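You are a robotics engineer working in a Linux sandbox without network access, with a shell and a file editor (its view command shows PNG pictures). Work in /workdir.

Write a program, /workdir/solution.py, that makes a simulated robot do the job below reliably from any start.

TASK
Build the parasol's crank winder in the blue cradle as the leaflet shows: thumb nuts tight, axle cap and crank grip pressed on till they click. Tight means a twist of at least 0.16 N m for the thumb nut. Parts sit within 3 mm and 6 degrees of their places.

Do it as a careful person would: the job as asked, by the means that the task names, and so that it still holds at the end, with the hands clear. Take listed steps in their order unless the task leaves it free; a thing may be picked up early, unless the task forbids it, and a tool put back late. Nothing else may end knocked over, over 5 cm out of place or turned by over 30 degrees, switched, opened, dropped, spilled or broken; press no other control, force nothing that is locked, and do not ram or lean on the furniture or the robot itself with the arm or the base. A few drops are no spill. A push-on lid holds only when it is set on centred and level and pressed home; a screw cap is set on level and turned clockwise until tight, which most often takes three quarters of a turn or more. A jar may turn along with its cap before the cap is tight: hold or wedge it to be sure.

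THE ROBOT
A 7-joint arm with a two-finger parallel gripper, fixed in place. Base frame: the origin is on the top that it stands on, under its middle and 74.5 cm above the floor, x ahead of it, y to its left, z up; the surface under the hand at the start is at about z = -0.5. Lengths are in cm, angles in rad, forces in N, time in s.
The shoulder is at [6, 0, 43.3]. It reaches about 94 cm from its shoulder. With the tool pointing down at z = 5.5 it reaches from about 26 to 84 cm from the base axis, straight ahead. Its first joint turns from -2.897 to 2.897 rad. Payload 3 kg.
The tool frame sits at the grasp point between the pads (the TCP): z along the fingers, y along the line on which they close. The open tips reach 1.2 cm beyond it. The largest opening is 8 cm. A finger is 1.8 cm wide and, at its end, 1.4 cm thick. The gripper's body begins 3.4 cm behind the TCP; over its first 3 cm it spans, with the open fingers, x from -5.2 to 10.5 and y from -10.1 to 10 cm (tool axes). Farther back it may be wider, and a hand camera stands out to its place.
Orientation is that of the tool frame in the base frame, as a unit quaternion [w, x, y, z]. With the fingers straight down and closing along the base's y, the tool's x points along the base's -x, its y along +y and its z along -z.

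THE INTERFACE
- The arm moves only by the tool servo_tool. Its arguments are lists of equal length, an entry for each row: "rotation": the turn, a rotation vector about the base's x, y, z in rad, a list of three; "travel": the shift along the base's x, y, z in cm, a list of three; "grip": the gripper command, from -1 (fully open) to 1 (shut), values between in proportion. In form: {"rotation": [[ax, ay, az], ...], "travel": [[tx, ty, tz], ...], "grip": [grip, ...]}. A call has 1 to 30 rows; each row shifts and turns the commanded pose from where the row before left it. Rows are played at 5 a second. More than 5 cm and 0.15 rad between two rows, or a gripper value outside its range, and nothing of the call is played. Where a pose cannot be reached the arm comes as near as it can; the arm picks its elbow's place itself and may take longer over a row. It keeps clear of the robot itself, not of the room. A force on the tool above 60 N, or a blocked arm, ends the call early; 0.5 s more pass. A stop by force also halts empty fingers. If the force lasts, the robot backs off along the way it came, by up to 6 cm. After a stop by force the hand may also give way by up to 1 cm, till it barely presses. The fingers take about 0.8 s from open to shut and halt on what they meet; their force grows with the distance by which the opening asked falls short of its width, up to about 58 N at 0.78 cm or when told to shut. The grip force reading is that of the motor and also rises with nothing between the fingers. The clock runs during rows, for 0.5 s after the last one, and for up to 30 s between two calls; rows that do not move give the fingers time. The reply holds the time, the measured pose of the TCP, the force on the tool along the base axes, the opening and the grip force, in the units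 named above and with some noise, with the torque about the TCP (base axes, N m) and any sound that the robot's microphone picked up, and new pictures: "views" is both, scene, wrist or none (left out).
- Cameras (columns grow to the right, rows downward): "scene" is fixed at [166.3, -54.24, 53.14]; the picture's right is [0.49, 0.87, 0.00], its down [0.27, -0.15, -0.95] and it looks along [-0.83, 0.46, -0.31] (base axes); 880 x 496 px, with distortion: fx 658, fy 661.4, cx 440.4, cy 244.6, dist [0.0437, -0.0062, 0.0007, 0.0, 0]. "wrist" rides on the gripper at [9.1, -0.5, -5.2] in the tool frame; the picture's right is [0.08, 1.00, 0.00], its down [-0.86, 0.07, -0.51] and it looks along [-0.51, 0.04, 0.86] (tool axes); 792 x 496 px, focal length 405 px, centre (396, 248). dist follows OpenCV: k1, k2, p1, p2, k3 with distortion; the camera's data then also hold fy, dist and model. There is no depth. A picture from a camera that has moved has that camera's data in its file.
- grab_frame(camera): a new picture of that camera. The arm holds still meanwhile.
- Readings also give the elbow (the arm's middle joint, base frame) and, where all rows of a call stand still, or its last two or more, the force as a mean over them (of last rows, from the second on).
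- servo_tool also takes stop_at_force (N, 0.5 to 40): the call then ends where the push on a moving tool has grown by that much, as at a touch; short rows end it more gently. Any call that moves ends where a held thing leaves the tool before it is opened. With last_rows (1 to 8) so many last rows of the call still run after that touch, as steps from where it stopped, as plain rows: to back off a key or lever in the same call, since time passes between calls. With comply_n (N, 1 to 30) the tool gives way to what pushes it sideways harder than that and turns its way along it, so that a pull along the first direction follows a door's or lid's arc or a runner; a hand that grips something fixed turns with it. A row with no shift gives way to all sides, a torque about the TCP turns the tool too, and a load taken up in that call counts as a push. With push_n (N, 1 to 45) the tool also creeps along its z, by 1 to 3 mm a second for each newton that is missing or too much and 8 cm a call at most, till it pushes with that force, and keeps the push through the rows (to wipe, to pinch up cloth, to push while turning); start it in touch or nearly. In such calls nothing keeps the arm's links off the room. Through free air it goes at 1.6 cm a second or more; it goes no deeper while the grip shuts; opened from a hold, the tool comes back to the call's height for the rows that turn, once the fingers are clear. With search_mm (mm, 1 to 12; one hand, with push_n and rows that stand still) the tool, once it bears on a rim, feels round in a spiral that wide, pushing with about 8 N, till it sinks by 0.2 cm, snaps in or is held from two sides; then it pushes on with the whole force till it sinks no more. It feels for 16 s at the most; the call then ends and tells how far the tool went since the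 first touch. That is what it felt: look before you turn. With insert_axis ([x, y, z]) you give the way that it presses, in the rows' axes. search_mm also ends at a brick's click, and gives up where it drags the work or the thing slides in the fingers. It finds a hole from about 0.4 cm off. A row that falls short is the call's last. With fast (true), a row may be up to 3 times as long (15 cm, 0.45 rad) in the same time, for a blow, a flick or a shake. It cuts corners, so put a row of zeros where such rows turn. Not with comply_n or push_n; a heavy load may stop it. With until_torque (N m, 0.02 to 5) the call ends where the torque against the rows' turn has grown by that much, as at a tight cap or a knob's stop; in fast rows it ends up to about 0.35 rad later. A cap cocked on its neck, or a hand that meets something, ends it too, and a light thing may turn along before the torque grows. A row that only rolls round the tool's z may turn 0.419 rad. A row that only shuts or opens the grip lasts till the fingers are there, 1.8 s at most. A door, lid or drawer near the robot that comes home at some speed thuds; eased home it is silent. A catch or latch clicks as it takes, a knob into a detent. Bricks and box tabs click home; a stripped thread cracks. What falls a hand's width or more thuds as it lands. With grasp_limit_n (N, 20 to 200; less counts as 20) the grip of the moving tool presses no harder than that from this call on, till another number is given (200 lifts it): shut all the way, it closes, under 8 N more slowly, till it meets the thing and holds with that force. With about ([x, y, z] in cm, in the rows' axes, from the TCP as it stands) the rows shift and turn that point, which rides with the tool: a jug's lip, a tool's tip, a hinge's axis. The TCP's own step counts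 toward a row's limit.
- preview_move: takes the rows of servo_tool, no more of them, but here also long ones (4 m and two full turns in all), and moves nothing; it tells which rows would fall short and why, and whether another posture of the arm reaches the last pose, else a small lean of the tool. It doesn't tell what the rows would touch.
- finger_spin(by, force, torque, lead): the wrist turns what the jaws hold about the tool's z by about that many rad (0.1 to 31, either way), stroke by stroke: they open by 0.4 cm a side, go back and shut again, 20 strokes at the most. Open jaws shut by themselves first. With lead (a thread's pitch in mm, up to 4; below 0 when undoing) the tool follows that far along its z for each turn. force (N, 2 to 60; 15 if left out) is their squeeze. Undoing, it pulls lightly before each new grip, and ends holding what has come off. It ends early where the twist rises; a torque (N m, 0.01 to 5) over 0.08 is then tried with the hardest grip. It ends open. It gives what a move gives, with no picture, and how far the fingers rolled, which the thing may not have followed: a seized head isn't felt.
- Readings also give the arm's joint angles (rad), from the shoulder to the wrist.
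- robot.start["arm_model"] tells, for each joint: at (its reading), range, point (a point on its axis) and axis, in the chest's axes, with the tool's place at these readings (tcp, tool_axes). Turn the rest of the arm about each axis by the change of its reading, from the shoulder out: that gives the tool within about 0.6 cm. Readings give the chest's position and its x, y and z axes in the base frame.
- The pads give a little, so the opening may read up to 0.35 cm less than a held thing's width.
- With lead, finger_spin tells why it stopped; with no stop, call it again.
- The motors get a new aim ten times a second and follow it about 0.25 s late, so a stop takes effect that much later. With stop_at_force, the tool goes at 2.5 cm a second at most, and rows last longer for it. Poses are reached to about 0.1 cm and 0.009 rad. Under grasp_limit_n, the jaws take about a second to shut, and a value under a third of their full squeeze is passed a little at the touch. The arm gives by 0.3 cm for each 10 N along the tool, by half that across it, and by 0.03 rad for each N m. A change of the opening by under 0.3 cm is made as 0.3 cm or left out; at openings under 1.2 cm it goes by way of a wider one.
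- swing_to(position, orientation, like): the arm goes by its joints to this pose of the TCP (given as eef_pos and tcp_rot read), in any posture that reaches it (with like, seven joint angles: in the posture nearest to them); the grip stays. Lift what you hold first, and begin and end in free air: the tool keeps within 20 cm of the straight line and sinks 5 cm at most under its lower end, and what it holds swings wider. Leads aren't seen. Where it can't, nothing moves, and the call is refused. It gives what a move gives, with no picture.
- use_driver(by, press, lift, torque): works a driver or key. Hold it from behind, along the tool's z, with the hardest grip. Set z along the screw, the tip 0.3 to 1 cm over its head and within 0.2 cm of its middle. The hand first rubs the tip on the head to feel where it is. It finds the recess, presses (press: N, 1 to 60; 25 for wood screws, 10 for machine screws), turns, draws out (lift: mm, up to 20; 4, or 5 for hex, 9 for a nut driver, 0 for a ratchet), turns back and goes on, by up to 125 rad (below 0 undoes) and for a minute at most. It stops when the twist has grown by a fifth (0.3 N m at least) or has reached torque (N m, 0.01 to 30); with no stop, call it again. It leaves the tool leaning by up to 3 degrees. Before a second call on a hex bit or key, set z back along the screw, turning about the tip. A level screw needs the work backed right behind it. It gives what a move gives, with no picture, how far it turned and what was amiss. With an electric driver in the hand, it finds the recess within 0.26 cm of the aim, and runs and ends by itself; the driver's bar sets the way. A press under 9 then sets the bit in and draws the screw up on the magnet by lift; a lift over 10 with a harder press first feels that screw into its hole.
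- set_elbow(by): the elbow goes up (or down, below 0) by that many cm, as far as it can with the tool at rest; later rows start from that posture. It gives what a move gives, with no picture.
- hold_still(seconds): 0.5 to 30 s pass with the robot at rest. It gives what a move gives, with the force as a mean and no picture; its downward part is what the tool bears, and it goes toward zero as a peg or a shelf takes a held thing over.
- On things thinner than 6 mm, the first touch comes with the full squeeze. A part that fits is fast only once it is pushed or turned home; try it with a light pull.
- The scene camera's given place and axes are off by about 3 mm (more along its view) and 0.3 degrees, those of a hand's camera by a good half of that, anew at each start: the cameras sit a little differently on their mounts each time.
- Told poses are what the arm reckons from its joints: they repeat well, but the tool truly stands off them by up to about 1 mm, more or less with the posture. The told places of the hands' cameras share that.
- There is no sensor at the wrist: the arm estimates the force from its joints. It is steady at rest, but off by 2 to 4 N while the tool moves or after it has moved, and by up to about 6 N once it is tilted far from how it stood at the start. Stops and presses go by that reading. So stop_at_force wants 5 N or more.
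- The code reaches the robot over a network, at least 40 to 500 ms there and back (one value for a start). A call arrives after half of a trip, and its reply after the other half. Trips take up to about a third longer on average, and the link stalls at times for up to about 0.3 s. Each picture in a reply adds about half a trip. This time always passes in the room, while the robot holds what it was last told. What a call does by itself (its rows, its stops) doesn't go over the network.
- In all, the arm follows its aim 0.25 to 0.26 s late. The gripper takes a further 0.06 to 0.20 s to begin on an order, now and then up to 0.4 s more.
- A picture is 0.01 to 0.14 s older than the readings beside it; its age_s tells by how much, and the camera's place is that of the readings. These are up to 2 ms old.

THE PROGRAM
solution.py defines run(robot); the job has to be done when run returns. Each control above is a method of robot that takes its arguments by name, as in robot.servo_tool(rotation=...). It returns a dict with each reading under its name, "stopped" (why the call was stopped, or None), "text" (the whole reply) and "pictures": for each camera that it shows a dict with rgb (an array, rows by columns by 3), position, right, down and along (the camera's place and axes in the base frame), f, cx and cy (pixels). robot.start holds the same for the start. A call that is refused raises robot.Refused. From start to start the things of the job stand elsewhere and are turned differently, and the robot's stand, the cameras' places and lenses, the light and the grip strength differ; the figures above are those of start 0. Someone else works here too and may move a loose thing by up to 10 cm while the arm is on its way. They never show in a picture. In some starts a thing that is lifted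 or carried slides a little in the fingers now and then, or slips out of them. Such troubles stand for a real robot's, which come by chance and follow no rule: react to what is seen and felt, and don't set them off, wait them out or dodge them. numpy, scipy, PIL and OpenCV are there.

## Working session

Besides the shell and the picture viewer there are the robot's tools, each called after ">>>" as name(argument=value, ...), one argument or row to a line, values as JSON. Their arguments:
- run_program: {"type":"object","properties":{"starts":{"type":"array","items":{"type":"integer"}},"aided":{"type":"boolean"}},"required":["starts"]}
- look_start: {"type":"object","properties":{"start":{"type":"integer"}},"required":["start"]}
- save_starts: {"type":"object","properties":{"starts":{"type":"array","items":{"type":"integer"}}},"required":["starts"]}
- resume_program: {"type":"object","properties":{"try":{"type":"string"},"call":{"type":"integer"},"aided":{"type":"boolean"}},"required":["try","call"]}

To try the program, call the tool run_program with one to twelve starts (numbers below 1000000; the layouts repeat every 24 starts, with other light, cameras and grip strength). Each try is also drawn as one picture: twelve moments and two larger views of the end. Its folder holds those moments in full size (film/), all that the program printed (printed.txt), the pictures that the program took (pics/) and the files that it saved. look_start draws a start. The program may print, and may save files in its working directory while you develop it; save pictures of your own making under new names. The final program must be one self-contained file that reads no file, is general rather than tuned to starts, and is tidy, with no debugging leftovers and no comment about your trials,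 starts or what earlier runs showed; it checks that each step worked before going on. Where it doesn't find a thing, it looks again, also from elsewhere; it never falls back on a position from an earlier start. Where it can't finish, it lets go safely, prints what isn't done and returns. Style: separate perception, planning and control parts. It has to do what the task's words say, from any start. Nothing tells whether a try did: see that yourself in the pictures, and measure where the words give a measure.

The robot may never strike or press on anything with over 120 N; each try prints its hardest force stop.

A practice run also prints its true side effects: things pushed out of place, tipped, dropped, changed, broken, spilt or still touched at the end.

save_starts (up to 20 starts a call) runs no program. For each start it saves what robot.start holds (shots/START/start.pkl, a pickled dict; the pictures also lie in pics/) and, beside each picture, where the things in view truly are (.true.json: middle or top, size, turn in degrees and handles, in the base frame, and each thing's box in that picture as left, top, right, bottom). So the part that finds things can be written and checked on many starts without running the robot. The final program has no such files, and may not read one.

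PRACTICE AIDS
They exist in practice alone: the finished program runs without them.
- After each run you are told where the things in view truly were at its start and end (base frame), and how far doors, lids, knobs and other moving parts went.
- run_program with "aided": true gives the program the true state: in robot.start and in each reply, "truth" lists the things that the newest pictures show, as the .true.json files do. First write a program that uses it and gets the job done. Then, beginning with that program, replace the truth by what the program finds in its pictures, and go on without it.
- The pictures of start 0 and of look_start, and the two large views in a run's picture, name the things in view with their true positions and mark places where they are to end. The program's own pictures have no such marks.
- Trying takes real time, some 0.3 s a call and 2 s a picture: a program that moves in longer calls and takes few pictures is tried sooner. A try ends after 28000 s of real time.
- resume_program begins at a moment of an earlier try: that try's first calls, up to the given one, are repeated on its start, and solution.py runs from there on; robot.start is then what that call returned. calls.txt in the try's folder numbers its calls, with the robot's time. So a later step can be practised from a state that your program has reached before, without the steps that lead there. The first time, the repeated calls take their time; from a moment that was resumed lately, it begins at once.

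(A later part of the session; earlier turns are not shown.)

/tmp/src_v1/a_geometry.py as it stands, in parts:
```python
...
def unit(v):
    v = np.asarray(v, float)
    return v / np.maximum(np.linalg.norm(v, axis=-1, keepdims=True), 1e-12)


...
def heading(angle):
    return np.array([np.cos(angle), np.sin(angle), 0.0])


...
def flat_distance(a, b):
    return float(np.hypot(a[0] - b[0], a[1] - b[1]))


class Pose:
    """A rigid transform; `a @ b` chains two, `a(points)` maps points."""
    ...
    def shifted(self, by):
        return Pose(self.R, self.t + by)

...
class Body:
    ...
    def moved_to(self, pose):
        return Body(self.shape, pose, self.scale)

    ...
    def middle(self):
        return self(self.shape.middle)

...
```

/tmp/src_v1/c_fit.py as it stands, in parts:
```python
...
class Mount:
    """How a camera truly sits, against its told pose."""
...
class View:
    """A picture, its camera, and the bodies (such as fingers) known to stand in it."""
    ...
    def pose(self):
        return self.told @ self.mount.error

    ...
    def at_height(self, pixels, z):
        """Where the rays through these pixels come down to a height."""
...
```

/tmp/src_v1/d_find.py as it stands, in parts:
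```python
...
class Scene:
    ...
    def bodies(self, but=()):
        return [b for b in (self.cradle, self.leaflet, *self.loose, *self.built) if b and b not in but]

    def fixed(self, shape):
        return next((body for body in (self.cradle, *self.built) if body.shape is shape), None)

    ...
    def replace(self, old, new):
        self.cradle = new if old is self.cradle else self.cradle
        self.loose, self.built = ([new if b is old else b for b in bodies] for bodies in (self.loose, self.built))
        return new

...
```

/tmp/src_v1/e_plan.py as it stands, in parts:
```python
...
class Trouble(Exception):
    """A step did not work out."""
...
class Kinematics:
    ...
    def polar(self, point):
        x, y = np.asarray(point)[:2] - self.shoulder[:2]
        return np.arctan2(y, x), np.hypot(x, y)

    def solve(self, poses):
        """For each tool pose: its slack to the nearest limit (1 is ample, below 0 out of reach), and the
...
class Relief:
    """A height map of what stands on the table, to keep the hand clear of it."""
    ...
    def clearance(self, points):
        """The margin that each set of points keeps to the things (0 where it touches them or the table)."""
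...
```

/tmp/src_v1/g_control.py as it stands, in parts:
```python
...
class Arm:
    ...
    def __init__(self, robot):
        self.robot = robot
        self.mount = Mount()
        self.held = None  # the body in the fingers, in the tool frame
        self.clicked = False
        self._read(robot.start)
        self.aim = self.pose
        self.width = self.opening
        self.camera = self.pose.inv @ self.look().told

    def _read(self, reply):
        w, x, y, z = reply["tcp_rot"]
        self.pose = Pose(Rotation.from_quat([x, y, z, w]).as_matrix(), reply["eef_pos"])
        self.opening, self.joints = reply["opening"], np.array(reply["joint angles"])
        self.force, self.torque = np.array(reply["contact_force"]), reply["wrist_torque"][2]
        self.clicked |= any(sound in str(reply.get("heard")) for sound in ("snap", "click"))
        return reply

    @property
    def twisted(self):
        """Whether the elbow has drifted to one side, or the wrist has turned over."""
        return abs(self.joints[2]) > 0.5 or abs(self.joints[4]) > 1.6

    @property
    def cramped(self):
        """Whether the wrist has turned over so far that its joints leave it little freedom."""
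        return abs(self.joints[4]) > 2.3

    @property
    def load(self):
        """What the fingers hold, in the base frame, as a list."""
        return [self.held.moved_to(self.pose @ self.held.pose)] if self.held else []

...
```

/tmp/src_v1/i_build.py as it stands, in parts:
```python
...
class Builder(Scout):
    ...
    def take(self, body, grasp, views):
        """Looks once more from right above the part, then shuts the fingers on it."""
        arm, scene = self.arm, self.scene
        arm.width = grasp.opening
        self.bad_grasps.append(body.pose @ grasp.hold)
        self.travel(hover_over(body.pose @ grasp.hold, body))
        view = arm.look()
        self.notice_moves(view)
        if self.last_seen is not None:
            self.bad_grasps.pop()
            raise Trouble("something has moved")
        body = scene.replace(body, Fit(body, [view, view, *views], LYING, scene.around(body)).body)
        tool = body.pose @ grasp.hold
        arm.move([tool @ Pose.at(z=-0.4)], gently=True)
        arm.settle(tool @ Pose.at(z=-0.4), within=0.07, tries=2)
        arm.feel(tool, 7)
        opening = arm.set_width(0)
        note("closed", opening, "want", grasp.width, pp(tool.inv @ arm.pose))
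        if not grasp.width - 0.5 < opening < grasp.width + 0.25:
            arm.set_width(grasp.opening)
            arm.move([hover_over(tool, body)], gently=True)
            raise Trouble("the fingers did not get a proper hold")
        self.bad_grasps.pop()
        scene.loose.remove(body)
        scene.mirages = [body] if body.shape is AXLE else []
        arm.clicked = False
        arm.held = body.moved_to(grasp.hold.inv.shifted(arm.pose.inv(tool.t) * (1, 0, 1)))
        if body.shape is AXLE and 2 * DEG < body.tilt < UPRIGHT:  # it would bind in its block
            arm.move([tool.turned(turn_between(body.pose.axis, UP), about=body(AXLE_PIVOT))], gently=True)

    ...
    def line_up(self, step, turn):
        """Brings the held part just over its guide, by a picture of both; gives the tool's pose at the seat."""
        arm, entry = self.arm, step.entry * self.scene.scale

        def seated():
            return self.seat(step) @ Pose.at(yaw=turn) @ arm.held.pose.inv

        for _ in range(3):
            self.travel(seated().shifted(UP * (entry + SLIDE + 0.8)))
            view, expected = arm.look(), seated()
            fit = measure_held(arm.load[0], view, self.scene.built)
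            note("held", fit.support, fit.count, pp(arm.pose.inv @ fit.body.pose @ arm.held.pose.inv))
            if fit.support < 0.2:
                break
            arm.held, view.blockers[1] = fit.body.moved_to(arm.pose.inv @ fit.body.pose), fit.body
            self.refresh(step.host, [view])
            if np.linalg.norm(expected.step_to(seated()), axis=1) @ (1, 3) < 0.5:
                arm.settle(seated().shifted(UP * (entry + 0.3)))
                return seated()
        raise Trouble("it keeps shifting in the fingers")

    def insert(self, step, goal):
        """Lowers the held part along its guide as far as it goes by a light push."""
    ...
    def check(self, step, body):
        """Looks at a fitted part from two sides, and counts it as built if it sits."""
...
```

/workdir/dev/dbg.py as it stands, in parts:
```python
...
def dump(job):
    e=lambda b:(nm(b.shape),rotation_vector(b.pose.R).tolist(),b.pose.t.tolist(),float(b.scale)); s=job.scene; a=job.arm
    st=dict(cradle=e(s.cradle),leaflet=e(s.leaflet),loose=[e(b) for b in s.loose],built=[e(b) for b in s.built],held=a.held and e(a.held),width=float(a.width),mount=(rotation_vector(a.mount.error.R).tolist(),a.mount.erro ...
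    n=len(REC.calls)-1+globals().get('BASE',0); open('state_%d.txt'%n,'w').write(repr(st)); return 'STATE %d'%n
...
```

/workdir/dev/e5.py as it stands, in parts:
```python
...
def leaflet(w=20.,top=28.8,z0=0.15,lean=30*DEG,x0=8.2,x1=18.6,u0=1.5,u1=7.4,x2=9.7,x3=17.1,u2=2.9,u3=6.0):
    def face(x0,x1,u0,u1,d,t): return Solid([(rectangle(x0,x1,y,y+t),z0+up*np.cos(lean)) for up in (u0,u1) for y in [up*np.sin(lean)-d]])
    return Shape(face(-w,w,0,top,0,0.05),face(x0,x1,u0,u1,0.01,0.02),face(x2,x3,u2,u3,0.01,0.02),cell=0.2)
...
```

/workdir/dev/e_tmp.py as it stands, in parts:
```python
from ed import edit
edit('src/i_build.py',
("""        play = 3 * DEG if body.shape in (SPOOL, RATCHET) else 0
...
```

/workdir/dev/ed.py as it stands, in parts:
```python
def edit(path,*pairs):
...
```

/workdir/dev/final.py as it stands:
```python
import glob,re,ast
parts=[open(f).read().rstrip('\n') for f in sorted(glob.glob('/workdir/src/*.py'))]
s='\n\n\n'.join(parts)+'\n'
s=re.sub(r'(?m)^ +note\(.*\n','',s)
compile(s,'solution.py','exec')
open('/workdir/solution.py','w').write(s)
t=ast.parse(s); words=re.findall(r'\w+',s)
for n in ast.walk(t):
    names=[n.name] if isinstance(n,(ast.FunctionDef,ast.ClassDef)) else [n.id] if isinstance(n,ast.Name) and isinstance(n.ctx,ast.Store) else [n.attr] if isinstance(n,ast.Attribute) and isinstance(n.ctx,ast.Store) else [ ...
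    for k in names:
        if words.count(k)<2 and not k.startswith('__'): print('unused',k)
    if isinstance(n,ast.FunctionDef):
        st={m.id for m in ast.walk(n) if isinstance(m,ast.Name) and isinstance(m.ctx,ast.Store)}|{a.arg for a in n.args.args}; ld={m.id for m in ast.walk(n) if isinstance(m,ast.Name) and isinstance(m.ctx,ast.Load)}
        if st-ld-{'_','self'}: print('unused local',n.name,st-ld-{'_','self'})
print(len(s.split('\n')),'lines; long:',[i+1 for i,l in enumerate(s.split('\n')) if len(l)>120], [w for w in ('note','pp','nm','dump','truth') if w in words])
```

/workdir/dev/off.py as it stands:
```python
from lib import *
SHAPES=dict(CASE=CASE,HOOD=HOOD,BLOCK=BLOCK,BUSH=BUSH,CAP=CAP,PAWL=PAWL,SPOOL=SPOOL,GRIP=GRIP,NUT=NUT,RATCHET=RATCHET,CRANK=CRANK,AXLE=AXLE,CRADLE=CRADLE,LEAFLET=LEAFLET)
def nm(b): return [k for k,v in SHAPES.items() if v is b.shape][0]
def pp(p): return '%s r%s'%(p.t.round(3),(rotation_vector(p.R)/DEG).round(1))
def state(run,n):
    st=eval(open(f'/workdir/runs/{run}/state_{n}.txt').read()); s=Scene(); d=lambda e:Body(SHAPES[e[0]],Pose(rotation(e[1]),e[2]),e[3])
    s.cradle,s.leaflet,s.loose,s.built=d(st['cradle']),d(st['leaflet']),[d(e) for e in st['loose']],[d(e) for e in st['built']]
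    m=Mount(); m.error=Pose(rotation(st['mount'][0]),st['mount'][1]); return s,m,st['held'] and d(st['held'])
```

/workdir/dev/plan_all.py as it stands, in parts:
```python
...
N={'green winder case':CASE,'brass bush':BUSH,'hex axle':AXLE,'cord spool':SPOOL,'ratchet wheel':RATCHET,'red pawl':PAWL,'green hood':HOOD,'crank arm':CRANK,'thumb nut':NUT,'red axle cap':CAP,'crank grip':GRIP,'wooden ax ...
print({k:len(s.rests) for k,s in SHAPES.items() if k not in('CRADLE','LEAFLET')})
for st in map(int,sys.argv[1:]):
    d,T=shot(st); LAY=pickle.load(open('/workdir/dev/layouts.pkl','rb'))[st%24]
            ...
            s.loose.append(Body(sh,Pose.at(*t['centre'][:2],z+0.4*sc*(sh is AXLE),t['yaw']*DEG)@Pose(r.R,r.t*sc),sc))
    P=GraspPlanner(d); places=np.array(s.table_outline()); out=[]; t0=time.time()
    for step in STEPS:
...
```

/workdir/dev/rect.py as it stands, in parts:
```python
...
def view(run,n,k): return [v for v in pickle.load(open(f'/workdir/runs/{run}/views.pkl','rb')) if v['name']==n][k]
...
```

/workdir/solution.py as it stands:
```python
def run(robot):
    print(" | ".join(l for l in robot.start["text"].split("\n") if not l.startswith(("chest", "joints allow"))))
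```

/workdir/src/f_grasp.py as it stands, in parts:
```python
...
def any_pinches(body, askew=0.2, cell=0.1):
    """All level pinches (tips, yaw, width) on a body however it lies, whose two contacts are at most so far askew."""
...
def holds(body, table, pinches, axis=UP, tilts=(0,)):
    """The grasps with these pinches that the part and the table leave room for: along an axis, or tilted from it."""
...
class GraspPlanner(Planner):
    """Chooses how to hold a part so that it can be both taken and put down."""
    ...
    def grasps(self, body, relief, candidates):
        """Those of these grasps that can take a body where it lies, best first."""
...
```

```bash
cd /workdir && python3 - <<'E'
import sys; sys.path.insert(0,'dev')
from ed import edit
edit('src/g_control.py',
("""        self.held = None  # the body in the fingers, in the tool frame
""","""        self.held = None  # the body in the fingers, in the tool frame
        self.held_width = 0.0  # the opening at which it was taken
"""),
("""    @property
    def load(self):""",'''    @property
    def hold_lost(self):
        """Whether what is held has slid so far that the fingers have closed on a thinner place."""
        return self.opening < self.held_width - 0.15

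    @property
    def load(self):'''))
edit('src/i_build.py',
("        arm.clicked = False\n        arm.held = body","        arm.clicked, arm.held_width = False, opening\n        arm.held = body"),
("""            arm.held, view.blockers[1] = fit.body.moved_to(arm.pose.inv @ fit.body.pose), fit.body
""","""            arm.held, view.blockers[1] = fit.body.moved_to(arm.pose.inv @ fit.body.pose), fit.body
            if arm.hold_lost:
                raise Trouble("it has slid too far in the fingers")
"""))
E
cat > dev/v57.py <<'E'
exec(open('/workdir/dev/lib.py').read())
import glob
def load(f,mount):
    p=json.load(open(f)); p['rgb']=cv2.imread(f[:-4]+'png')[...,::-1]
    return View(p,mount)
fs=sorted(glob.glob('runs/059_start4807/pics/*_wrist.json')); m=Mount()
V=[load(f,m) for f in fs[-2:]]
def tri(px):
    A=np.zeros((3,3));b=np.zeros(3)
    for v,p in zip(V,px):
        d=unit(v.at_height(p,0)-v.pose.t); M=np.eye(3)-np.outer(d,d); A+=M; b+=M@v.pose.t
    return np.linalg.solve(A,b)
print([v.pose.t for v in V])
print('top corner',tri([(202,291),(1119-792,367)]),'bush',tri([(396,64),(1190-792,205)]),'cap',tri([(319,256),(1234-792,314)]))
for z in (5.5,6,6.5,7): print(z,V[1].at_height((1142-792,317),z))
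for p in ((988-792,2),(800-792,322)): print(V[1].at_height(p,10))
print(V[0].at_height((388,2),10))
E
python3 dev/v57.py
```

```text
[array([ 8.97, 21.32, 14.88]), array([ 0.65, 28.51, 19.01])]
top corner [14.81  21.576 10.264] bush [10.721 23.48   1.194] cap [20.368 26.016  0.97 ]
5.5 [16.553 20.799  5.5  ]
6 [15.964 21.084  6.   ]
6.5 [15.376 21.37   6.5  ]
7 [14.787 21.655  7.   ]
[ 0.19 21.43 10.  ]
[15.41  -1.892 10.   ]
[ 9.122 21.579 10.   ]
```

```bash
cd /workdir/dev && python3 - <<'E'
s=open('plan_all.py').read()
head=s[:s.index("    P=GraspPlanner(d)")].replace("print({k:len(s.rests) for k,s in SHAPES.items() if k not in('CRADLE','LEAFLET')})\n","")
open('mc.py','w').write(head+'''    P=GraspPlanner(d); rng=np.random.default_rng(st); n=0; bad=[]
    for k,step in enumerate(STEPS):
        b=[b for b in s.loose if b.shape is step.shape][-1]; h=s.fixed(step.host); seat=Pose.at(*h(step.seat),h.pose.yaw); s.loose.remove(b); rel=Relief(z,s.bodies())
        for _ in range(12*(b.shape is not AXLE)):
            m=b.moved_to(b.pose.shifted(heading(rng.uniform(0,7))*rng.uniform(3,10)))
            r=P.kinematics.polar(m.middle)[1]
            if rel.clearance(m(m.shape.bulk)+0.1*UP)<1 or np.hypot(*m.middle[:2])<22 or r>85: continue
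            n+=1
            pin=[place for pinch in step.pinches for place in pinch.on(m)]
            if b.shape is not GRIP and any(P.grasps(m,rel,[g]) for g in holds(m,z,pin)): continue
            if any(P.grasps(m,rel,[g]) for a in (0.2,0.6) for g in holds(m,z,any_pinches(m,a),tilts=TILTS)): continue
            near=sorted((round(flat_distance(o.middle,m.middle),1),nm(o)) for o in s.bodies())[:2]
            print('STUCK',st,nm(m),m.middle.round(1),'r%.0f'%r,'leaf',s.leaflet.pose.inv(m.middle)[:2].round(1),near,flush=True)
            e=lambda o:(nm(o),o.pose.R,o.pose.t,o.scale)
            bad.append((st,z,e(m),[e(o) for o in s.bodies()]))
        s.built.append(b.moved_to(seat))
    pickle.dump(bad,open(f'/tmp/stuck_{st}.pkl','wb'))
    print('N',st,n,flush=True)
''')
E
(for k in 0 1; do OMP_NUM_THREADS=1 timeout 570 python3 mc.py $(seq $k 2 23) > /tmp/mc_$k.txt 2>&1 & done; wait); cat /tmp/mc_?.txt | awk '/^N/{n+=$3;l++} END{print l,n}'; grep -c STUCK /tmp/mc_?.txt; grep -hv "^N" /tmp/mc_?.txt | cut -c7-130 | head -90
```

```text
22 2207
/tmp/mc_0.txt:6
/tmp/mc_1.txt:13
0 BUSH [38.6 43.3  0.2] r54 leaf [-22.4   9.3] [(15.0, 'RATCHET'), (22.4, 'LEAFLET')]
0 BUSH [35.7 43.5  0.2] r53 leaf [-25.2   9.3] [(15.7, 'RATCHET'), (25.0, 'BUSH')]
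0 NUT [83.1 31.4  0.2] r83 leaf [22.6 -1.1] [(17.2, 'BLOCK'), (24.1, 'LEAFLET')]
0 NUT [83.  32.6  0.2] r84 leaf [22.4  0.1] [(18.1, 'BLOCK'), (23.5, 'LEAFLET')]
8 BUSH [78.8 41.7  0.4] r84 leaf [-23.2 -11. ] [(3.6, 'CAP'), (13.8, 'GRIP')]
8 CAP [81.8 37.1  0.4] r84 leaf [-21.9  -5.7] [(19.2, 'GRIP'), (25.6, 'LEAFLET')]
cradle
1 GRIP [84.  -3.2  1. ] r78 leaf [-29.6  11.4] [(29.9, 'LEAFLET'), (36.8, 'NUT')]
1 GRIP [79.  -5.7  1. ] r73 leaf [-24.1  11.1] [(24.4, 'LEAFLET'), (34.4, 'NUT')]
1 GRIP [87.8 -5.3  1. ] r82 leaf [-31.9  15.1] [(32.9, 'LEAFLET'), (41.2, 'NUT')]
radle
7 BUSH [ 9.3 28.1  0.6] r28 leaf [-17.7  -4.3] [(11.0, 'CAP'), (18.4, 'NUT')]
7 BUSH [ 9.  29.5  0.6] r30 leaf [-16.6  -3.4] [(11.6, 'CAP'), (18.5, 'NUT')]
9 BUSH [88.2 17.7 -0.1] r84 leaf [26.4 -9.7] [(12.1, 'HOOD'), (13.8, 'AXLE')]
9 BUSH [90.  11.7 -0.1] r85 leaf [ 29.5 -15.1] [(6.5, 'HOOD'), (15.1, 'AXLE')]
15 NUT [75.8 47.   0.2] r84 leaf [38.4  1.3] [(34.3, 'BLOCK'), (35.7, 'GRIP')]
15 NUT [67.4 50.9  0.2] r80 leaf [30.9  6.8] [(30.4, 'GRIP'), (30.9, 'LEAFLET')]
15 NUT [75.6 47.7  0.2] r84 leaf [38.3  2.1] [(34.8, 'BLOCK'), (35.8, 'GRIP')]
15 NUT [76.4 47.2  0.2] r85 leaf [39.   1.4] [(34.9, 'BLOCK'), (36.3, 'GRIP')]
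15 NUT [71.9 51.9  0.2] r84 leaf [35.6  6.9] [(34.7, 'GRIP'), (35.6, 'LEAFLET')]
23 NUT [22.7 37.1 -0. ] r41 leaf [-26.8   9.2] [(25.9, 'CAP'), (26.8, 'LEAFLET')]
```

```bash
cd /workdir && python3 dev/final.py && cp solution.py dev/final_v3.py
grep -n "note(\|dump(\|truth\|open(" solution.py
```

```text
unused local ignored {'shape'}
2269 lines; long: [] []
```

>>> run_program(
  starts=[7214,7216,7218,7220,7221,7223],
)

```text
start 7214: the program ran to its end; ended at 1091 s after 703 calls; force stops 0; side effects: none; picture: runs/062_start7214/film.png
truly, at the start (base frame, cm): green winder case middle [32.1, -28.7, 3.3], turned -175.0 degrees; brass bush middle [25.3, -21.2, 0.6], turned 32.0 degrees; hex axle middle [45.0, -51.4, 4.6], turned -53.0 degrees; cord spool middle [14.0, -22.2, 0.7], turned -18.0 degrees; ratchet wheel middle [17.0, -29.0, 0.6], turned -128.0 degrees; red pawl middle [35.5, -59.3, 0.4], turned -49.0 degrees; green hood middle [40.9, -70.3, 2.4], turned -38.0 degrees; brass bush middle [24.1, -36.6, 0.6], turned -46.0 degrees; crank arm middle [33.8, -78.1, 1.3], turned -107.0 degrees; thumb nut middle [20.9, -48.6, 0.6], turned -177.0 degrees; thumb nut middle [42.8, -42.7, 0.6], turned 153.0 degrees; red axle cap middle [6.6, -30.2, 0.7], turned 160.0 degrees; crank grip middle [16.9, -35.8, 1.0], turned -58.0 degrees; wooden axle block middle [45.0, -51.4, 1.2], turned -91.0 degrees
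truly, at the end (base frame, cm): green winder case middle [29.4, -47.1, 4.1], turned -79.0 degrees; green hood middle [29.4, -46.9, 4.8], turned -79.0 degrees; brass bush middle [29.3, -46.3, 7.2], turned -100.0 degrees; crank arm middle [29.7, -48.8, 9.4], turned -79.0 degrees; thumb nut middle [28.2, -41.3, 7.1], turned 43.0 degrees; thumb nut middle [30.6, -52.9, 7.1], turned 33.0 degrees; red axle cap middle [29.3, -46.3, 9.9], turned 94.0 degrees; crank grip middle [30.3, -51.8, 10.7], turned -175.0 degrees; wooden axle block middle [45.0, -51.4, 1.2], turned -91.0 degrees
first thumb nut: it is tight, at 0.34 N m
second thumb nut: it is tight, at 0.37 N m
axle cap: it has clicked
crank grip: it has clicked
The winder is built.

start 7216: the program ran to its end; ended at 1239 s after 701 calls; force stops 0; side effects: none; picture: runs/062_start7216/film.png
truly, at the start (base frame, cm): green winder case middle [24.4, 32.0, 2.8], turned 1.0 degrees; brass bush middle [26.4, 18.5, 0.5], turned 23.0 degrees; hex axle middle [53.3, 46.6, 4.0], turned -108.0 degrees; cord spool middle [38.3, 38.6, 0.5], turned 40.0 degrees; ratchet wheel middle [28.1, 25.4, 0.4], turned 156.0 degrees; red pawl middle [55.7, 21.7, 0.3], turned -137.0 degrees; green hood middle [75.1, 39.6, 2.1], turned -96.0 degrees; brass bush middle [40.9, 15.1, 0.5], turned 178.0 degrees; crank arm middle [59.4, 30.2, 1.1], turned -9.0 degrees; thumb nut middle [38.1, 20.4, 0.4], turned 78.0 degrees; thumb nut middle [6.4, 46.6, 0.4], turned -48.0 degrees; red axle cap middle [33.2, 45.7, 0.5], turned -76.0 degrees; crank grip middle [69.2, 49.1, 0.8], turned -59.0 degrees
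truly, at the end (base frame, cm): green winder case middle [45.4, 32.4, 3.6], turned 15.0 degrees; brass bush middle [44.8, 32.3, 6.3], turned 31.0 degrees; green hood middle [45.3, 32.4, 4.1], turned 15.0 degrees; crank arm middle [47.1, 32.9, 8.2], turned 14.0 degrees; thumb nut middle [40.4, 31.1, 6.2], turned -177.0 degrees; thumb nut middle [50.4, 33.8, 6.2], turned 46.0 degrees; red axle cap middle [44.8, 32.3, 8.7], turned -65.0 degrees; crank grip middle [49.6, 33.5, 9.4], turned -43.0 degrees; wooden axle block middle [53.3, 46.6, 1.0], turned 20.0 degrees; leaflet middle [36.1, 60.8, 12.3], turned 19.0 degrees
first thumb nut: it is tight, at 0.34 N m
second thumb nut: it is tight, at 0.27 N m
axle cap: it has clicked
crank grip: it has clicked
The winder is built.

start 7218: the program ran to its end; ended at 1339 s after 740 calls; force stops 0; side effects: none; picture: runs/062_start7218/film.png
truly, at the start (base frame, cm): green winder case middle [52.9, -12.8, 3.1], turned -169.0 degrees; brass bush middle [27.6, 19.2, 0.3], turned -61.0 degrees; hex axle middle [71.7, 12.5, 4.4], turned 41.0 degrees; cord spool middle [27.1, 33.4, 0.4], turned -55.0 degrees; ratchet wheel middle [23.9, 39.6, 0.3], turned -23.0 degrees; red pawl middle [17.5, 27.2, 0.2], turned -155.0 degrees; green hood middle [31.3, 25.9, 2.2], turned -177.0 degrees; brass bush middle [84.3, 10.9, 0.3], turned 80.0 degrees; crank arm middle [69.2, 4.9, 1.1], turned 37.0 degrees; thumb nut middle [36.6, 6.8, 0.3], turned 64.0 degrees; thumb nut middle [54.8, 5.2, 0.3], turned -84.0 degrees; red axle cap middle [26.6, 8.5, 0.4], turned -106.0 degrees; crank grip middle [62.7, 4.3, 0.7], turned -120.0 degrees; wooden axle block middle [71.7, 12.5, 1.0], turned -1.0 degrees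; leaflet middle [57.8, 41.0, 13.1], turned -12.0 degrees
truly, at the end (base frame, cm): green winder case middle [51.9, 15.0, 3.9], turned -11.0 degrees; green hood middle [51.9, 14.9, 4.6], turned -11.0 degrees; brass bush middle [51.3, 15.1, 7.1], turned 122.0 degrees; crank arm middle [53.9, 14.6, 9.3], turned -10.0 degrees; thumb nut middle [46.0, 16.1, 6.9], turned 4.0 degrees; thumb nut middle [57.9, 13.9, 6.9], turned -144.0 degrees; red axle cap middle [51.3, 15.1, 9.8], turned -176.0 degrees; crank grip middle [56.9, 14.1, 10.6], turned -45.0 degrees; leaflet middle [57.8, 41.0, 13.1], turned -12.0 degrees; wooden axle block middle [71.7, 12.5, 1.0], turned -1.0 degrees
spool: it is not where it was seen
first thumb nut: it is tight, at 0.41 N m
second thumb nut: it is tight, at 0.32 N m
axle cap: it has clicked
crank grip: it has clicked
The winder is built.

start 7220: the program ran to its end; ended at 1563 s after 893 calls; force stops 0; side effects: none; picture: runs/062_start7220/film.png
truly, at the start (base frame, cm): green winder case middle [36.9, -12.6, 3.2], turned -124.0 degrees; brass bush middle [65.2, 13.9, 0.5], turned -57.0 degrees; hex axle middle [56.2, 4.7, 4.6], turned 119.0 degrees; cord spool middle [34.0, 29.1, 0.6], turned 151.0 degrees; ratchet wheel middle [65.0, 21.6, 0.5], turned 45.0 degrees; red pawl middle [63.3, 40.1, 0.4], turned -106.0 degrees; green hood middle [83.5, 36.0, 2.4], turned 38.0 degrees; brass bush middle [48.1, 31.8, 0.5], turned 65.0 degrees; crank arm middle [45.4, -0.2, 1.3], turned -157.0 degrees; thumb nut middle [36.7, 21.9, 0.5], turned 8.0 degrees; thumb nut middle [43.1, 23.9, 0.5], turned -8.0 degrees; red axle cap middle [54.4, 41.6, 0.6], turned 94.0 degrees; crank grip middle [33.1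, 9.2, 0.9], turned 83.0 degrees; wooden axle block middle [56.2, 4.7, 1.2], turned -116.0 degrees
truly, at the end (base frame, cm): green winder case middle [49.8, 19.4, 4.1], turned -134.0 degrees; brass bush middle [50.3, 19.9, 7.2], turned 167.0 degrees; green hood middle [49.8, 19.5, 4.7], turned -134.0 degrees; crank arm middle [48.5, 18.1, 9.4], turned -133.0 degrees; thumb nut middle [45.7, 15.1, 7.1], turned 111.0 degrees; thumb nut middle [53.9, 23.7, 7.1], turned 117.0 degrees; red axle cap middle [50.3, 20.0, 9.9], turned -44.0 degrees; crank grip middle [46.4, 15.9, 10.7], turned -51.0 degrees; wooden axle block middle [56.2, 4.7, 1.2], turned -116.0 degrees; leaflet middle [70.6, -2.4, 12.9], turned -136.0 degrees
spool: something has moved
spool: it slipped out of the fingers
spool: it is not where it was seen
ratchet wheel: it slipped out of the fingers
ratchet wheel: it slipped out of the fingers
ratchet wheel: it slipped out of the fingers
first thumb nut: it is tight, at 0.39 N m
second thumb nut: it is tight, at 0.39 N m
crank arm: it is not where it was seen
axle cap: it has clicked
crank grip: it has clicked
The winder is built.

start 7221: the program ran to its end; ended at 1252 s after 680 calls; force stops 0; side effects: none; picture: runs/062_start7221/film.png
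truly, at the start (base frame, cm): green winder case middle [49.4, -14.2, 3.2], turned 125.0 degrees; brass bush middle [24.5, -20.8, 0.6], turned -135.0 degrees; hex axle middle [60.2, -27.2, 4.5], turned 156.0 degrees; cord spool middle [39.2, -9.0, 0.7], turned 2.0 degrees; ratchet wheel middle [45.6, -40.5, 0.6], turned 145.0 degrees; red pawl middle [52.2, -27.1, 0.5], turned 135.0 degrees; green hood middle [71.2, -41.2, 2.4], turned -86.0 degrees; brass bush middle [39.1, -14.6, 0.6], turned -107.0 degrees; crank arm middle [54.7, -64.3, 1.3], turned 153.0 degrees; thumb nut middle [20.7, -24.5, 0.6], turned 81.0 degrees; thumb nut middle [35.4, -4.0, 0.6], turned 133.0 degrees; red axle cap middle [32.1, -19.0, 0.7], turned 152.0 degrees; crank grip middle [30.1, -35.6, 1.0], turned -108.0 degrees; leaflet middle [66.7, -6.7, 12.9], turned -56.0 degrees; wooden axle block middle [60.2, -27.2, 1.2], turned -46.0 degrees
truly, at the end (base frame, cm): green winder case middle [43.1, -27.6, 4.1], turned -57.0 degrees; brass bush middle [42.8, -27.1, 7.1], turned 171.0 degrees; green hood middle [43.2, -27.6, 4.7], turned -56.0 degrees; crank arm middle [44.1, -29.3, 9.2], turned -59.0 degrees; thumb nut middle [46.3, -32.4, 6.9], turned -175.0 degrees; thumb nut middle [40.0, -22.8, 6.9], turned -121.0 degrees; red axle cap middle [42.8, -27.1, 9.7], turned 102.0 degrees; crank grip middle [45.6, -31.7, 10.5], turned -125.0 degrees; wooden axle block middle [60.2, -27.2, 1.2], turned -46.0 degrees; leaflet middle [66.7, -6.7, 12.9], turned -56.0 degrees
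pawl: it slipped out of the fingers
first thumb nut: it is tight, at 0.39 N m
second thumb nut: it is tight, at 0.31 N m
axle cap: it has clicked
crank grip: it has clicked
The winder is built.

start 7223: the program ran to its end; ended at 1232 s after 680 calls; force stops 0; side effects: none; picture: runs/062_start7223/film.png
truly, at the start (base frame, cm): green winder case middle [84.5, 22.6, 2.5], turned -50.0 degrees; brass bush middle [33.5, 8.0, 0.0], turned -136.0 degrees; hex axle middle [64.1, 21.1, 3.8], turned 36.0 degrees; cord spool middle [42.0, -12.4, 0.1], turned 39.0 degrees; ratchet wheel middle [32.5, -5.3, -0.1], turned 0.0 degrees; red pawl middle [42.7, -0.6, -0.2], turned 69.0 degrees; green hood middle [32.5, 14.8, 1.7], turned 178.0 degrees; brass bush middle [48.6, 17.3, 0.0], turned -26.0 degrees; crank arm middle [56.7, -10.7, 0.7], turned -15.0 degrees; thumb nut middle [20.4, 30.0, -0.1], turned 124.0 degrees; thumb nut middle [51.6, -2.7, -0.1], turned 123.0 degrees; red axle cap middle [44.0, 22.3, 0.0], turned -173.0 degrees; crank grip middle [46.0, -7.2, 0.4], turned 95.0 degrees; leaflet middle [49.5, 36.5, 13.0], turned -3.0 degrees; wooden axle block middle [64.1, 21.1, 0.6], turned 6.0 degrees
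truly, at the end (base frame, cm): green winder case middle [48.7, 9.1, 3.3], turned -5.0 degrees; brass bush middle [48.2, 9.0, 6.3], turned -146.0 degrees; green hood middle [48.7, 9.0, 3.9], turned -5.0 degrees; crank arm middle [50.6, 8.8, 8.3], turned -4.0 degrees; thumb nut middle [43.2, 9.5, 6.1], turned 57.0 degrees; thumb nut middle [54.3, 8.6, 6.1], turned 70.0 degrees; red axle cap middle [48.2, 9.0, 8.8], turned -146.0 degrees; crank grip middle [53.4, 8.6, 9.5], turned 82.0 degrees; leaflet middle [49.5, 36.5, 13.0], turned -3.0 degrees; wooden axle block middle [64.1, 21.1, 0.6], turned 6.0 degrees
pawl: something has moved
first thumb nut: it is tight, at 0.29 N m
second thumb nut: it is tight, at 0.24 N m
axle cap: it has clicked
crank grip: it has clicked
The winder is built.
```

```bash
cd /workdir
cmp solution.py dev/final_v3.py; df -h /workdir | tail -1
```

```text
/dev/vda        252G   12G   70G  15% /
```

>>> run_program(
  starts=[7201,7204,7207,7208,7210,7213],
)

```text
start 7201: the program ran to its end; ended at 1117 s after 722 calls; force stops 0; side effects: none; picture: runs/063_start7201/film.png
truly, at the start (base frame, cm): green winder case middle [19.6, -17.0, 3.3], turned -82.0 degrees; brass bush middle [32.5, 6.8, 0.6], turned 174.0 degrees; hex axle middle [35.7, -7.1, 4.7], turned -90.0 degrees; cord spool middle [44.0, 30.2, 0.7], turned 13.0 degrees; ratchet wheel middle [32.4, 23.7, 0.5], turned -94.0 degrees; red pawl middle [61.7, 30.6, 0.4], turned -164.0 degrees; green hood middle [62.4, 17.9, 2.4], turned 93.0 degrees; brass bush middle [29.4, 3.5, 0.6], turned 28.0 degrees; crank arm middle [28.4, 27.8, 1.3], turned 43.0 degrees; thumb nut middle [70.3, 20.7, 0.5], turned -152.0 degrees; thumb nut middle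 [57.4, 31.8, 0.5], turned -83.0 degrees; red axle cap middle [35.0, 17.2, 0.6], turned -51.0 degrees; crank grip middle [81.1, 1.3, 1.0], turned 153.0 degrees; leaflet middle [57.3, -16.3, 12.7], turned -150.0 degrees; wooden axle block middle [35.7, -7.1, 1.2], turned -179.0 degrees
truly, at the end (base frame, cm): green winder case middle [47.8, 13.8, 4.2], turned -150.0 degrees; green hood middle [47.8, 13.8, 4.8], turned -150.0 degrees; brass bush middle [48.5, 14.1, 7.3], turned -123.0 degrees; crank arm middle [46.1, 12.9, 9.5], turned -153.0 degrees; thumb nut middle [53.0, 16.8, 7.2], turned -14.0 degrees; thumb nut middle [42.6, 10.8, 7.2], turned -36.0 degrees; red axle cap middle [48.4, 14.1, 10.1], turned 154.0 degrees; crank grip middle [43.4, 11.5, 10.9], turned -82.0 degrees; wooden axle block middle [35.6, -7.1, 1.2], turned -179.0 degrees; leaflet middle [57.3, -16.3, 12.7], turned -150.0 degrees
first thumb nut: it is tight, at 0.33 N m
second thumb nut: it is tight, at 0.29 N m
axle cap: it has clicked
crank grip: it has clicked
The winder is built.

start 7204: the program ran to its end; ended at 1193 s after 707 calls; force stops 0; side effects: none; picture: runs/063_start7204/film.png
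truly, at the start (base frame, cm): green winder case middle [62.9, 9.4, 2.6], turned 66.0 degrees; brass bush middle [33.3, 33.8, -0.2], turned -86.0 degrees; hex axle middle [61.0, 37.6, 3.9], turned -25.0 degrees; cord spool middle [41.7, 38.3, -0.1], turned -42.0 degrees; ratchet wheel middle [11.3, 26.2, -0.2], turned 137.0 degrees; red pawl middle [53.3, 7.0, -0.3], turned -176.0 degrees; green hood middle [34.6, 5.3, 1.7], turned -69.0 degrees; brass bush middle [52.6, 38.4, -0.2], turned 64.0 degrees; crank arm middle [44.2, 30.2, 0.6], turned -178.0 degrees; thumb nut middle [61.5, 27.9, -0.2], turned -79.0 degrees; thumb nut middle [18.9, 29.2, -0.2], turned 55.0 degrees; red axle cap middle [65.2, -3.0, -0.1], turned 82.0 degrees; crank grip middle [73.4, 36.8, 0.3], turned -48.0 degrees; leaflet middle [46.9, 53.1, 11.4], turned -1.0 degrees; wooden axle block middle [61.1, 37.6, 0.5], turned 3.0 degrees
truly, at the end (base frame, cm): green winder case middle [47.3, 22.4, 3.4], turned 2.0 degrees; brass bush middle [46.7, 22.3, 6.5], turned -78.0 degrees; green hood middle [47.3, 22.3, 4.1], turned 2.0 degrees; crank arm middle [49.2, 22.5, 8.7], turned 4.0 degrees; thumb nut middle [53.2, 22.6, 6.4], turned -24.0 degrees; thumb nut middle [41.3, 22.2, 6.4], turned 121.0 degrees; red axle cap middle [46.6, 22.3, 9.3], turned 91.0 degrees; crank grip middle [52.2, 22.7, 10.1], turned -50.0 degrees; wooden axle block middle [61.1, 37.6, 0.5], turned 3.0 degrees; leaflet middle [46.9, 53.1, 11.4], turned -1.0 degrees
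first thumb nut: it is tight, at 0.24 N m
second thumb nut: it is tight, at 0.37 N m
crank arm: it is not where it was seen
axle cap: it has clicked
crank grip: it has clicked
The winder is built.

start 7207: the program ran to its end; ended at 1252 s after 794 calls; force stops 0; side effects: none; picture: runs/063_start7207/film.png
truly, at the start (base frame, cm): green winder case middle [37.1, 4.9, 3.4], turned 147.0 degrees; brass bush middle [11.1, 32.0, 0.6], turned -11.0 degrees; hex axle middle [34.8, 54.9, 4.7], turned 173.0 degrees; cord spool middle [36.5, 17.8, 0.8], turned -12.0 degrees; ratchet wheel middle [22.3, 17.3, 0.6], turned -53.0 degrees; red pawl middle [36.3, 63.5, 0.5], turned -100.0 degrees; green hood middle [24.0, 76.6, 2.5], turned 171.0 degrees; brass bush middle [14.6, 37.9, 0.6], turned 131.0 degrees; crank arm middle [62.2, 47.2, 1.4], turned -61.0 degrees; thumb nut middle [51.1, 55.2, 0.6], turned -76.0 degrees; thumb nut middle [20.0, 42.5, 0.6], turned 67.0 degrees; red axle cap middle [20.0, 25.8, 0.7], turned 166.0 degrees; crank grip middle [42.5, 47.7, 1.1], turned -134.0 degrees; leaflet middle [5.5, 50.4, 13.5], turned 61.0 degrees; wooden axle block middle [34.8, 54.9, 1.3], turned 75.0 degrees
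truly, at the end (base frame, cm): green winder case middle [30.3, 35.7, 4.2], turned 55.0 degrees; green hood middle [30.3, 35.7, 4.9], turned 55.0 degrees; brass bush middle [30.0, 35.2, 7.3], turned -158.0 degrees; crank arm middle [31.4, 37.4, 9.5], turned 56.0 degrees; thumb nut middle [26.9, 30.8, 7.2], turned -143.0 degrees; thumb nut middle [33.7, 40.6, 7.2], turned -20.0 degrees; red axle cap middle [30.0, 35.2, 10.0], turned -136.0 degrees; crank grip middle [33.1, 39.9, 10.8], turned -26.0 degrees; leaflet middle [5.5, 50.4, 13.5], turned 61.0 degrees; wooden axle block middle [34.8, 54.9, 1.3], turned 75.0 degrees
lower bush: something has moved
first thumb nut: it is tight, at 0.26 N m
second thumb nut: it is tight, at 0.24 N m
crank arm: it slipped out of the fingers
axle cap: it has clicked
crank grip: it has clicked
The winder is built.

start 7208: the program ran to its end; ended at 1376 s after 851 calls; force stops 0; side effects: none; picture: runs/063_start7208/film.png
truly, at the start (base frame, cm): green winder case middle [69.0, 29.8, 3.0], turned 134.0 degrees; brass bush middle [58.0, 57.6, 0.4], turned 64.0 degrees; hex axle middle [43.0, 10.6, 4.2], turned 3.0 degrees; cord spool middle [40.6, 37.0, 0.5], turned -60.0 degrees; ratchet wheel middle [57.8, 46.5, 0.4], turned -36.0 degrees; red pawl middle [22.5, 4.2, 0.3], turned -126.0 degrees; green hood middle [48.3, -4.1, 2.2], turned -35.0 degrees; brass bush middle [74.6, 41.2, 0.4], turned 26.0 degrees; crank arm middle [57.8, 14.0, 1.1], turned -62.0 degrees; thumb nut middle [32.5, 18.7, 0.4], turned -125.0 degrees; thumb nut middle [40.8, 18.7, 0.4], turned -103.0 degrees; red axle cap middle [76.8, 44.7, 0.5], turned 138.0 degrees; crank grip middle [68.7, 51.1, 0.8], turned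 150.0 degrees; wooden axle block middle [43.0, 10.6, 1.0], turned -139.0 degrees; leaflet middle [77.6, 10.7, 13.1], turned -134.0 degrees
truly, at the end (base frame, cm): green winder case middle [50.4, 26.7, 3.8], turned -135.0 degrees; green hood middle [50.3, 26.7, 4.4], turned -135.0 degrees; brass bush middle [50.8, 27.2, 6.8], turned -111.0 degrees; crank arm middle [49.0, 25.3, 8.8], turned -135.0 degrees; thumb nut middle [46.4, 22.7, 6.6], turned -10.0 degrees; thumb nut middle [54.3, 30.6, 6.6], turned -3.0 degrees; red axle cap middle [50.8, 27.1, 9.3], turned 147.0 degrees; crank grip middle [47.0, 23.4, 10.1], turned -42.0 degrees; wooden axle block middle [43.0, 10.6, 1.0], turned -139.0 degrees; leaflet middle [77.6, 10.7, 13.1], turned -134.0 degrees
ratchet wheel: it slipped out of the fingers
pawl: it slipped out of the fingers
first thumb nut: it is tight, at 0.29 N m
second thumb nut: it is tight, at 0.37 N m
upper bush: something has moved
axle cap: it slipped out of the fingers
axle cap: it has clicked
crank grip: it has clicked
The winder is built.

start 7210: the program ran to its end; ended at 1048 s after 661 calls; force stops 0; side effects: none; picture: runs/063_start7210/film.png
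truly, at the start (base frame, cm): green winder case middle [82.1, 36.5, 2.8], turned 85.0 degrees; brass bush middle [44.6, 29.0, 0.3], turned 178.0 degrees; hex axle middle [69.6, 37.7, 4.0], turned 89.0 degrees; cord spool middle [55.6, 40.4, 0.4], turned -146.0 degrees; ratchet wheel middle [71.3, 17.0, 0.2], turned -63.0 degrees; red pawl middle [61.5, 16.0, 0.1], turned -177.0 degrees; green hood middle [28.2, 37.2, 2.0], turned 66.0 degrees; brass bush middle [44.6, 36.1, 0.3], turned -119.0 degrees; crank arm middle [76.8, 19.8, 1.0], turned -57.0 degrees; thumb nut middle [70.8, 24.5, 0.2], turned -147.0 degrees; thumb nut middle [62.4, 35.0, 0.2], turned -94.0 degrees; red axle cap middle [71.3, 11.8, 0.3], turned 48.0 degrees; crank grip middle [25.9, 24.7, 0.7], turned 153.0 degrees
truly, at the end (base frame, cm): green winder case middle [56.8, 24.6, 3.6], turned 4.0 degrees; green hood middle [56.8, 24.5, 4.2], turned 4.0 degrees; brass bush middle [56.3, 24.5, 6.5], turned -116.0 degrees; crank arm middle [58.8, 24.7, 8.5], turned 4.0 degrees; thumb nut middle [62.3, 25.0, 6.3], turned 112.0 degrees; thumb nut middle [51.3, 24.2, 6.3], turned -92.0 degrees; red axle cap middle [56.3, 24.5, 9.0], turned 48.0 degrees; crank grip middle [61.5, 24.8, 9.7], turned -80.0 degrees
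first thumb nut: it is tight, at 0.35 N m
second thumb nut: it is tight, at 0.30 N m
axle cap: it has clicked
crank grip: it has clicked
The winder is built.

start 7213: the program ran to its end; ended at 1044 s after 637 calls; force stops 0; side effects: none; picture: runs/063_start7213/film.png
truly, at the start (base frame, cm): green winder case middle [77.2, 22.0, 3.3], turned 103.0 degrees; brass bush middle [42.4, 36.8, 0.6], turned 34.0 degrees; hex axle middle [58.3, 31.6, 4.7], turned -154.0 degrees; cord spool middle [11.3, 37.6, 0.7], turned -26.0 degrees; ratchet wheel middle [35.6, 8.2, 0.5], turned -167.0 degrees; red pawl middle [44.0, 3.2, 0.4], turned 4.0 degrees; green hood middle [22.6, 28.7, 2.5], turned 104.0 degrees; brass bush middle [54.6, 15.2, 0.6], turned -48.0 degrees; crank arm middle [49.9, 10.5, 1.3], turned 34.0 degrees; thumb nut middle [30.3, 17.1, 0.5], turned 179.0 degrees; thumb nut middle [45.2, 32.3, 0.5], turned 8.0 degrees; red axle cap middle [19.4, 10.8, 0.6], turned 46.0 degrees; crank grip middle [71.4, 42.2, 1.0], turned 138.0 degrees; wooden axle block middle [58.3, 31.6, 1.2], turned 47.0 degrees
truly, at the end (base frame, cm): green winder case middle [43.7, 22.1, 4.2], turned 7.0 degrees; brass bush middle [43.0, 22.0, 7.4], turned 36.0 degrees; green hood middle [43.6, 22.1, 4.8], turned 7.0 degrees; crank arm middle [45.7, 22.3, 9.5], turned 7.0 degrees; thumb nut middle [37.7, 21.4, 7.2], turned -27.0 degrees; thumb nut middle [49.7, 22.8, 7.2], turned 146.0 degrees; red axle cap middle [43.1, 22.0, 10.1], turned 4.0 degrees; crank grip middle [48.8, 22.7, 10.9], turned -29.0 degrees; wooden axle block middle [58.3, 31.6, 1.2], turned 47.0 degrees; leaflet middle [37.6, 51.4, 13.7], turned 7.0 degrees
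first thumb nut: it is tight, at 0.23 N m
second thumb nut: it is tight, at 0.26 N m
axle cap: it has clicked
crank grip: it has clicked
The winder is built.
```

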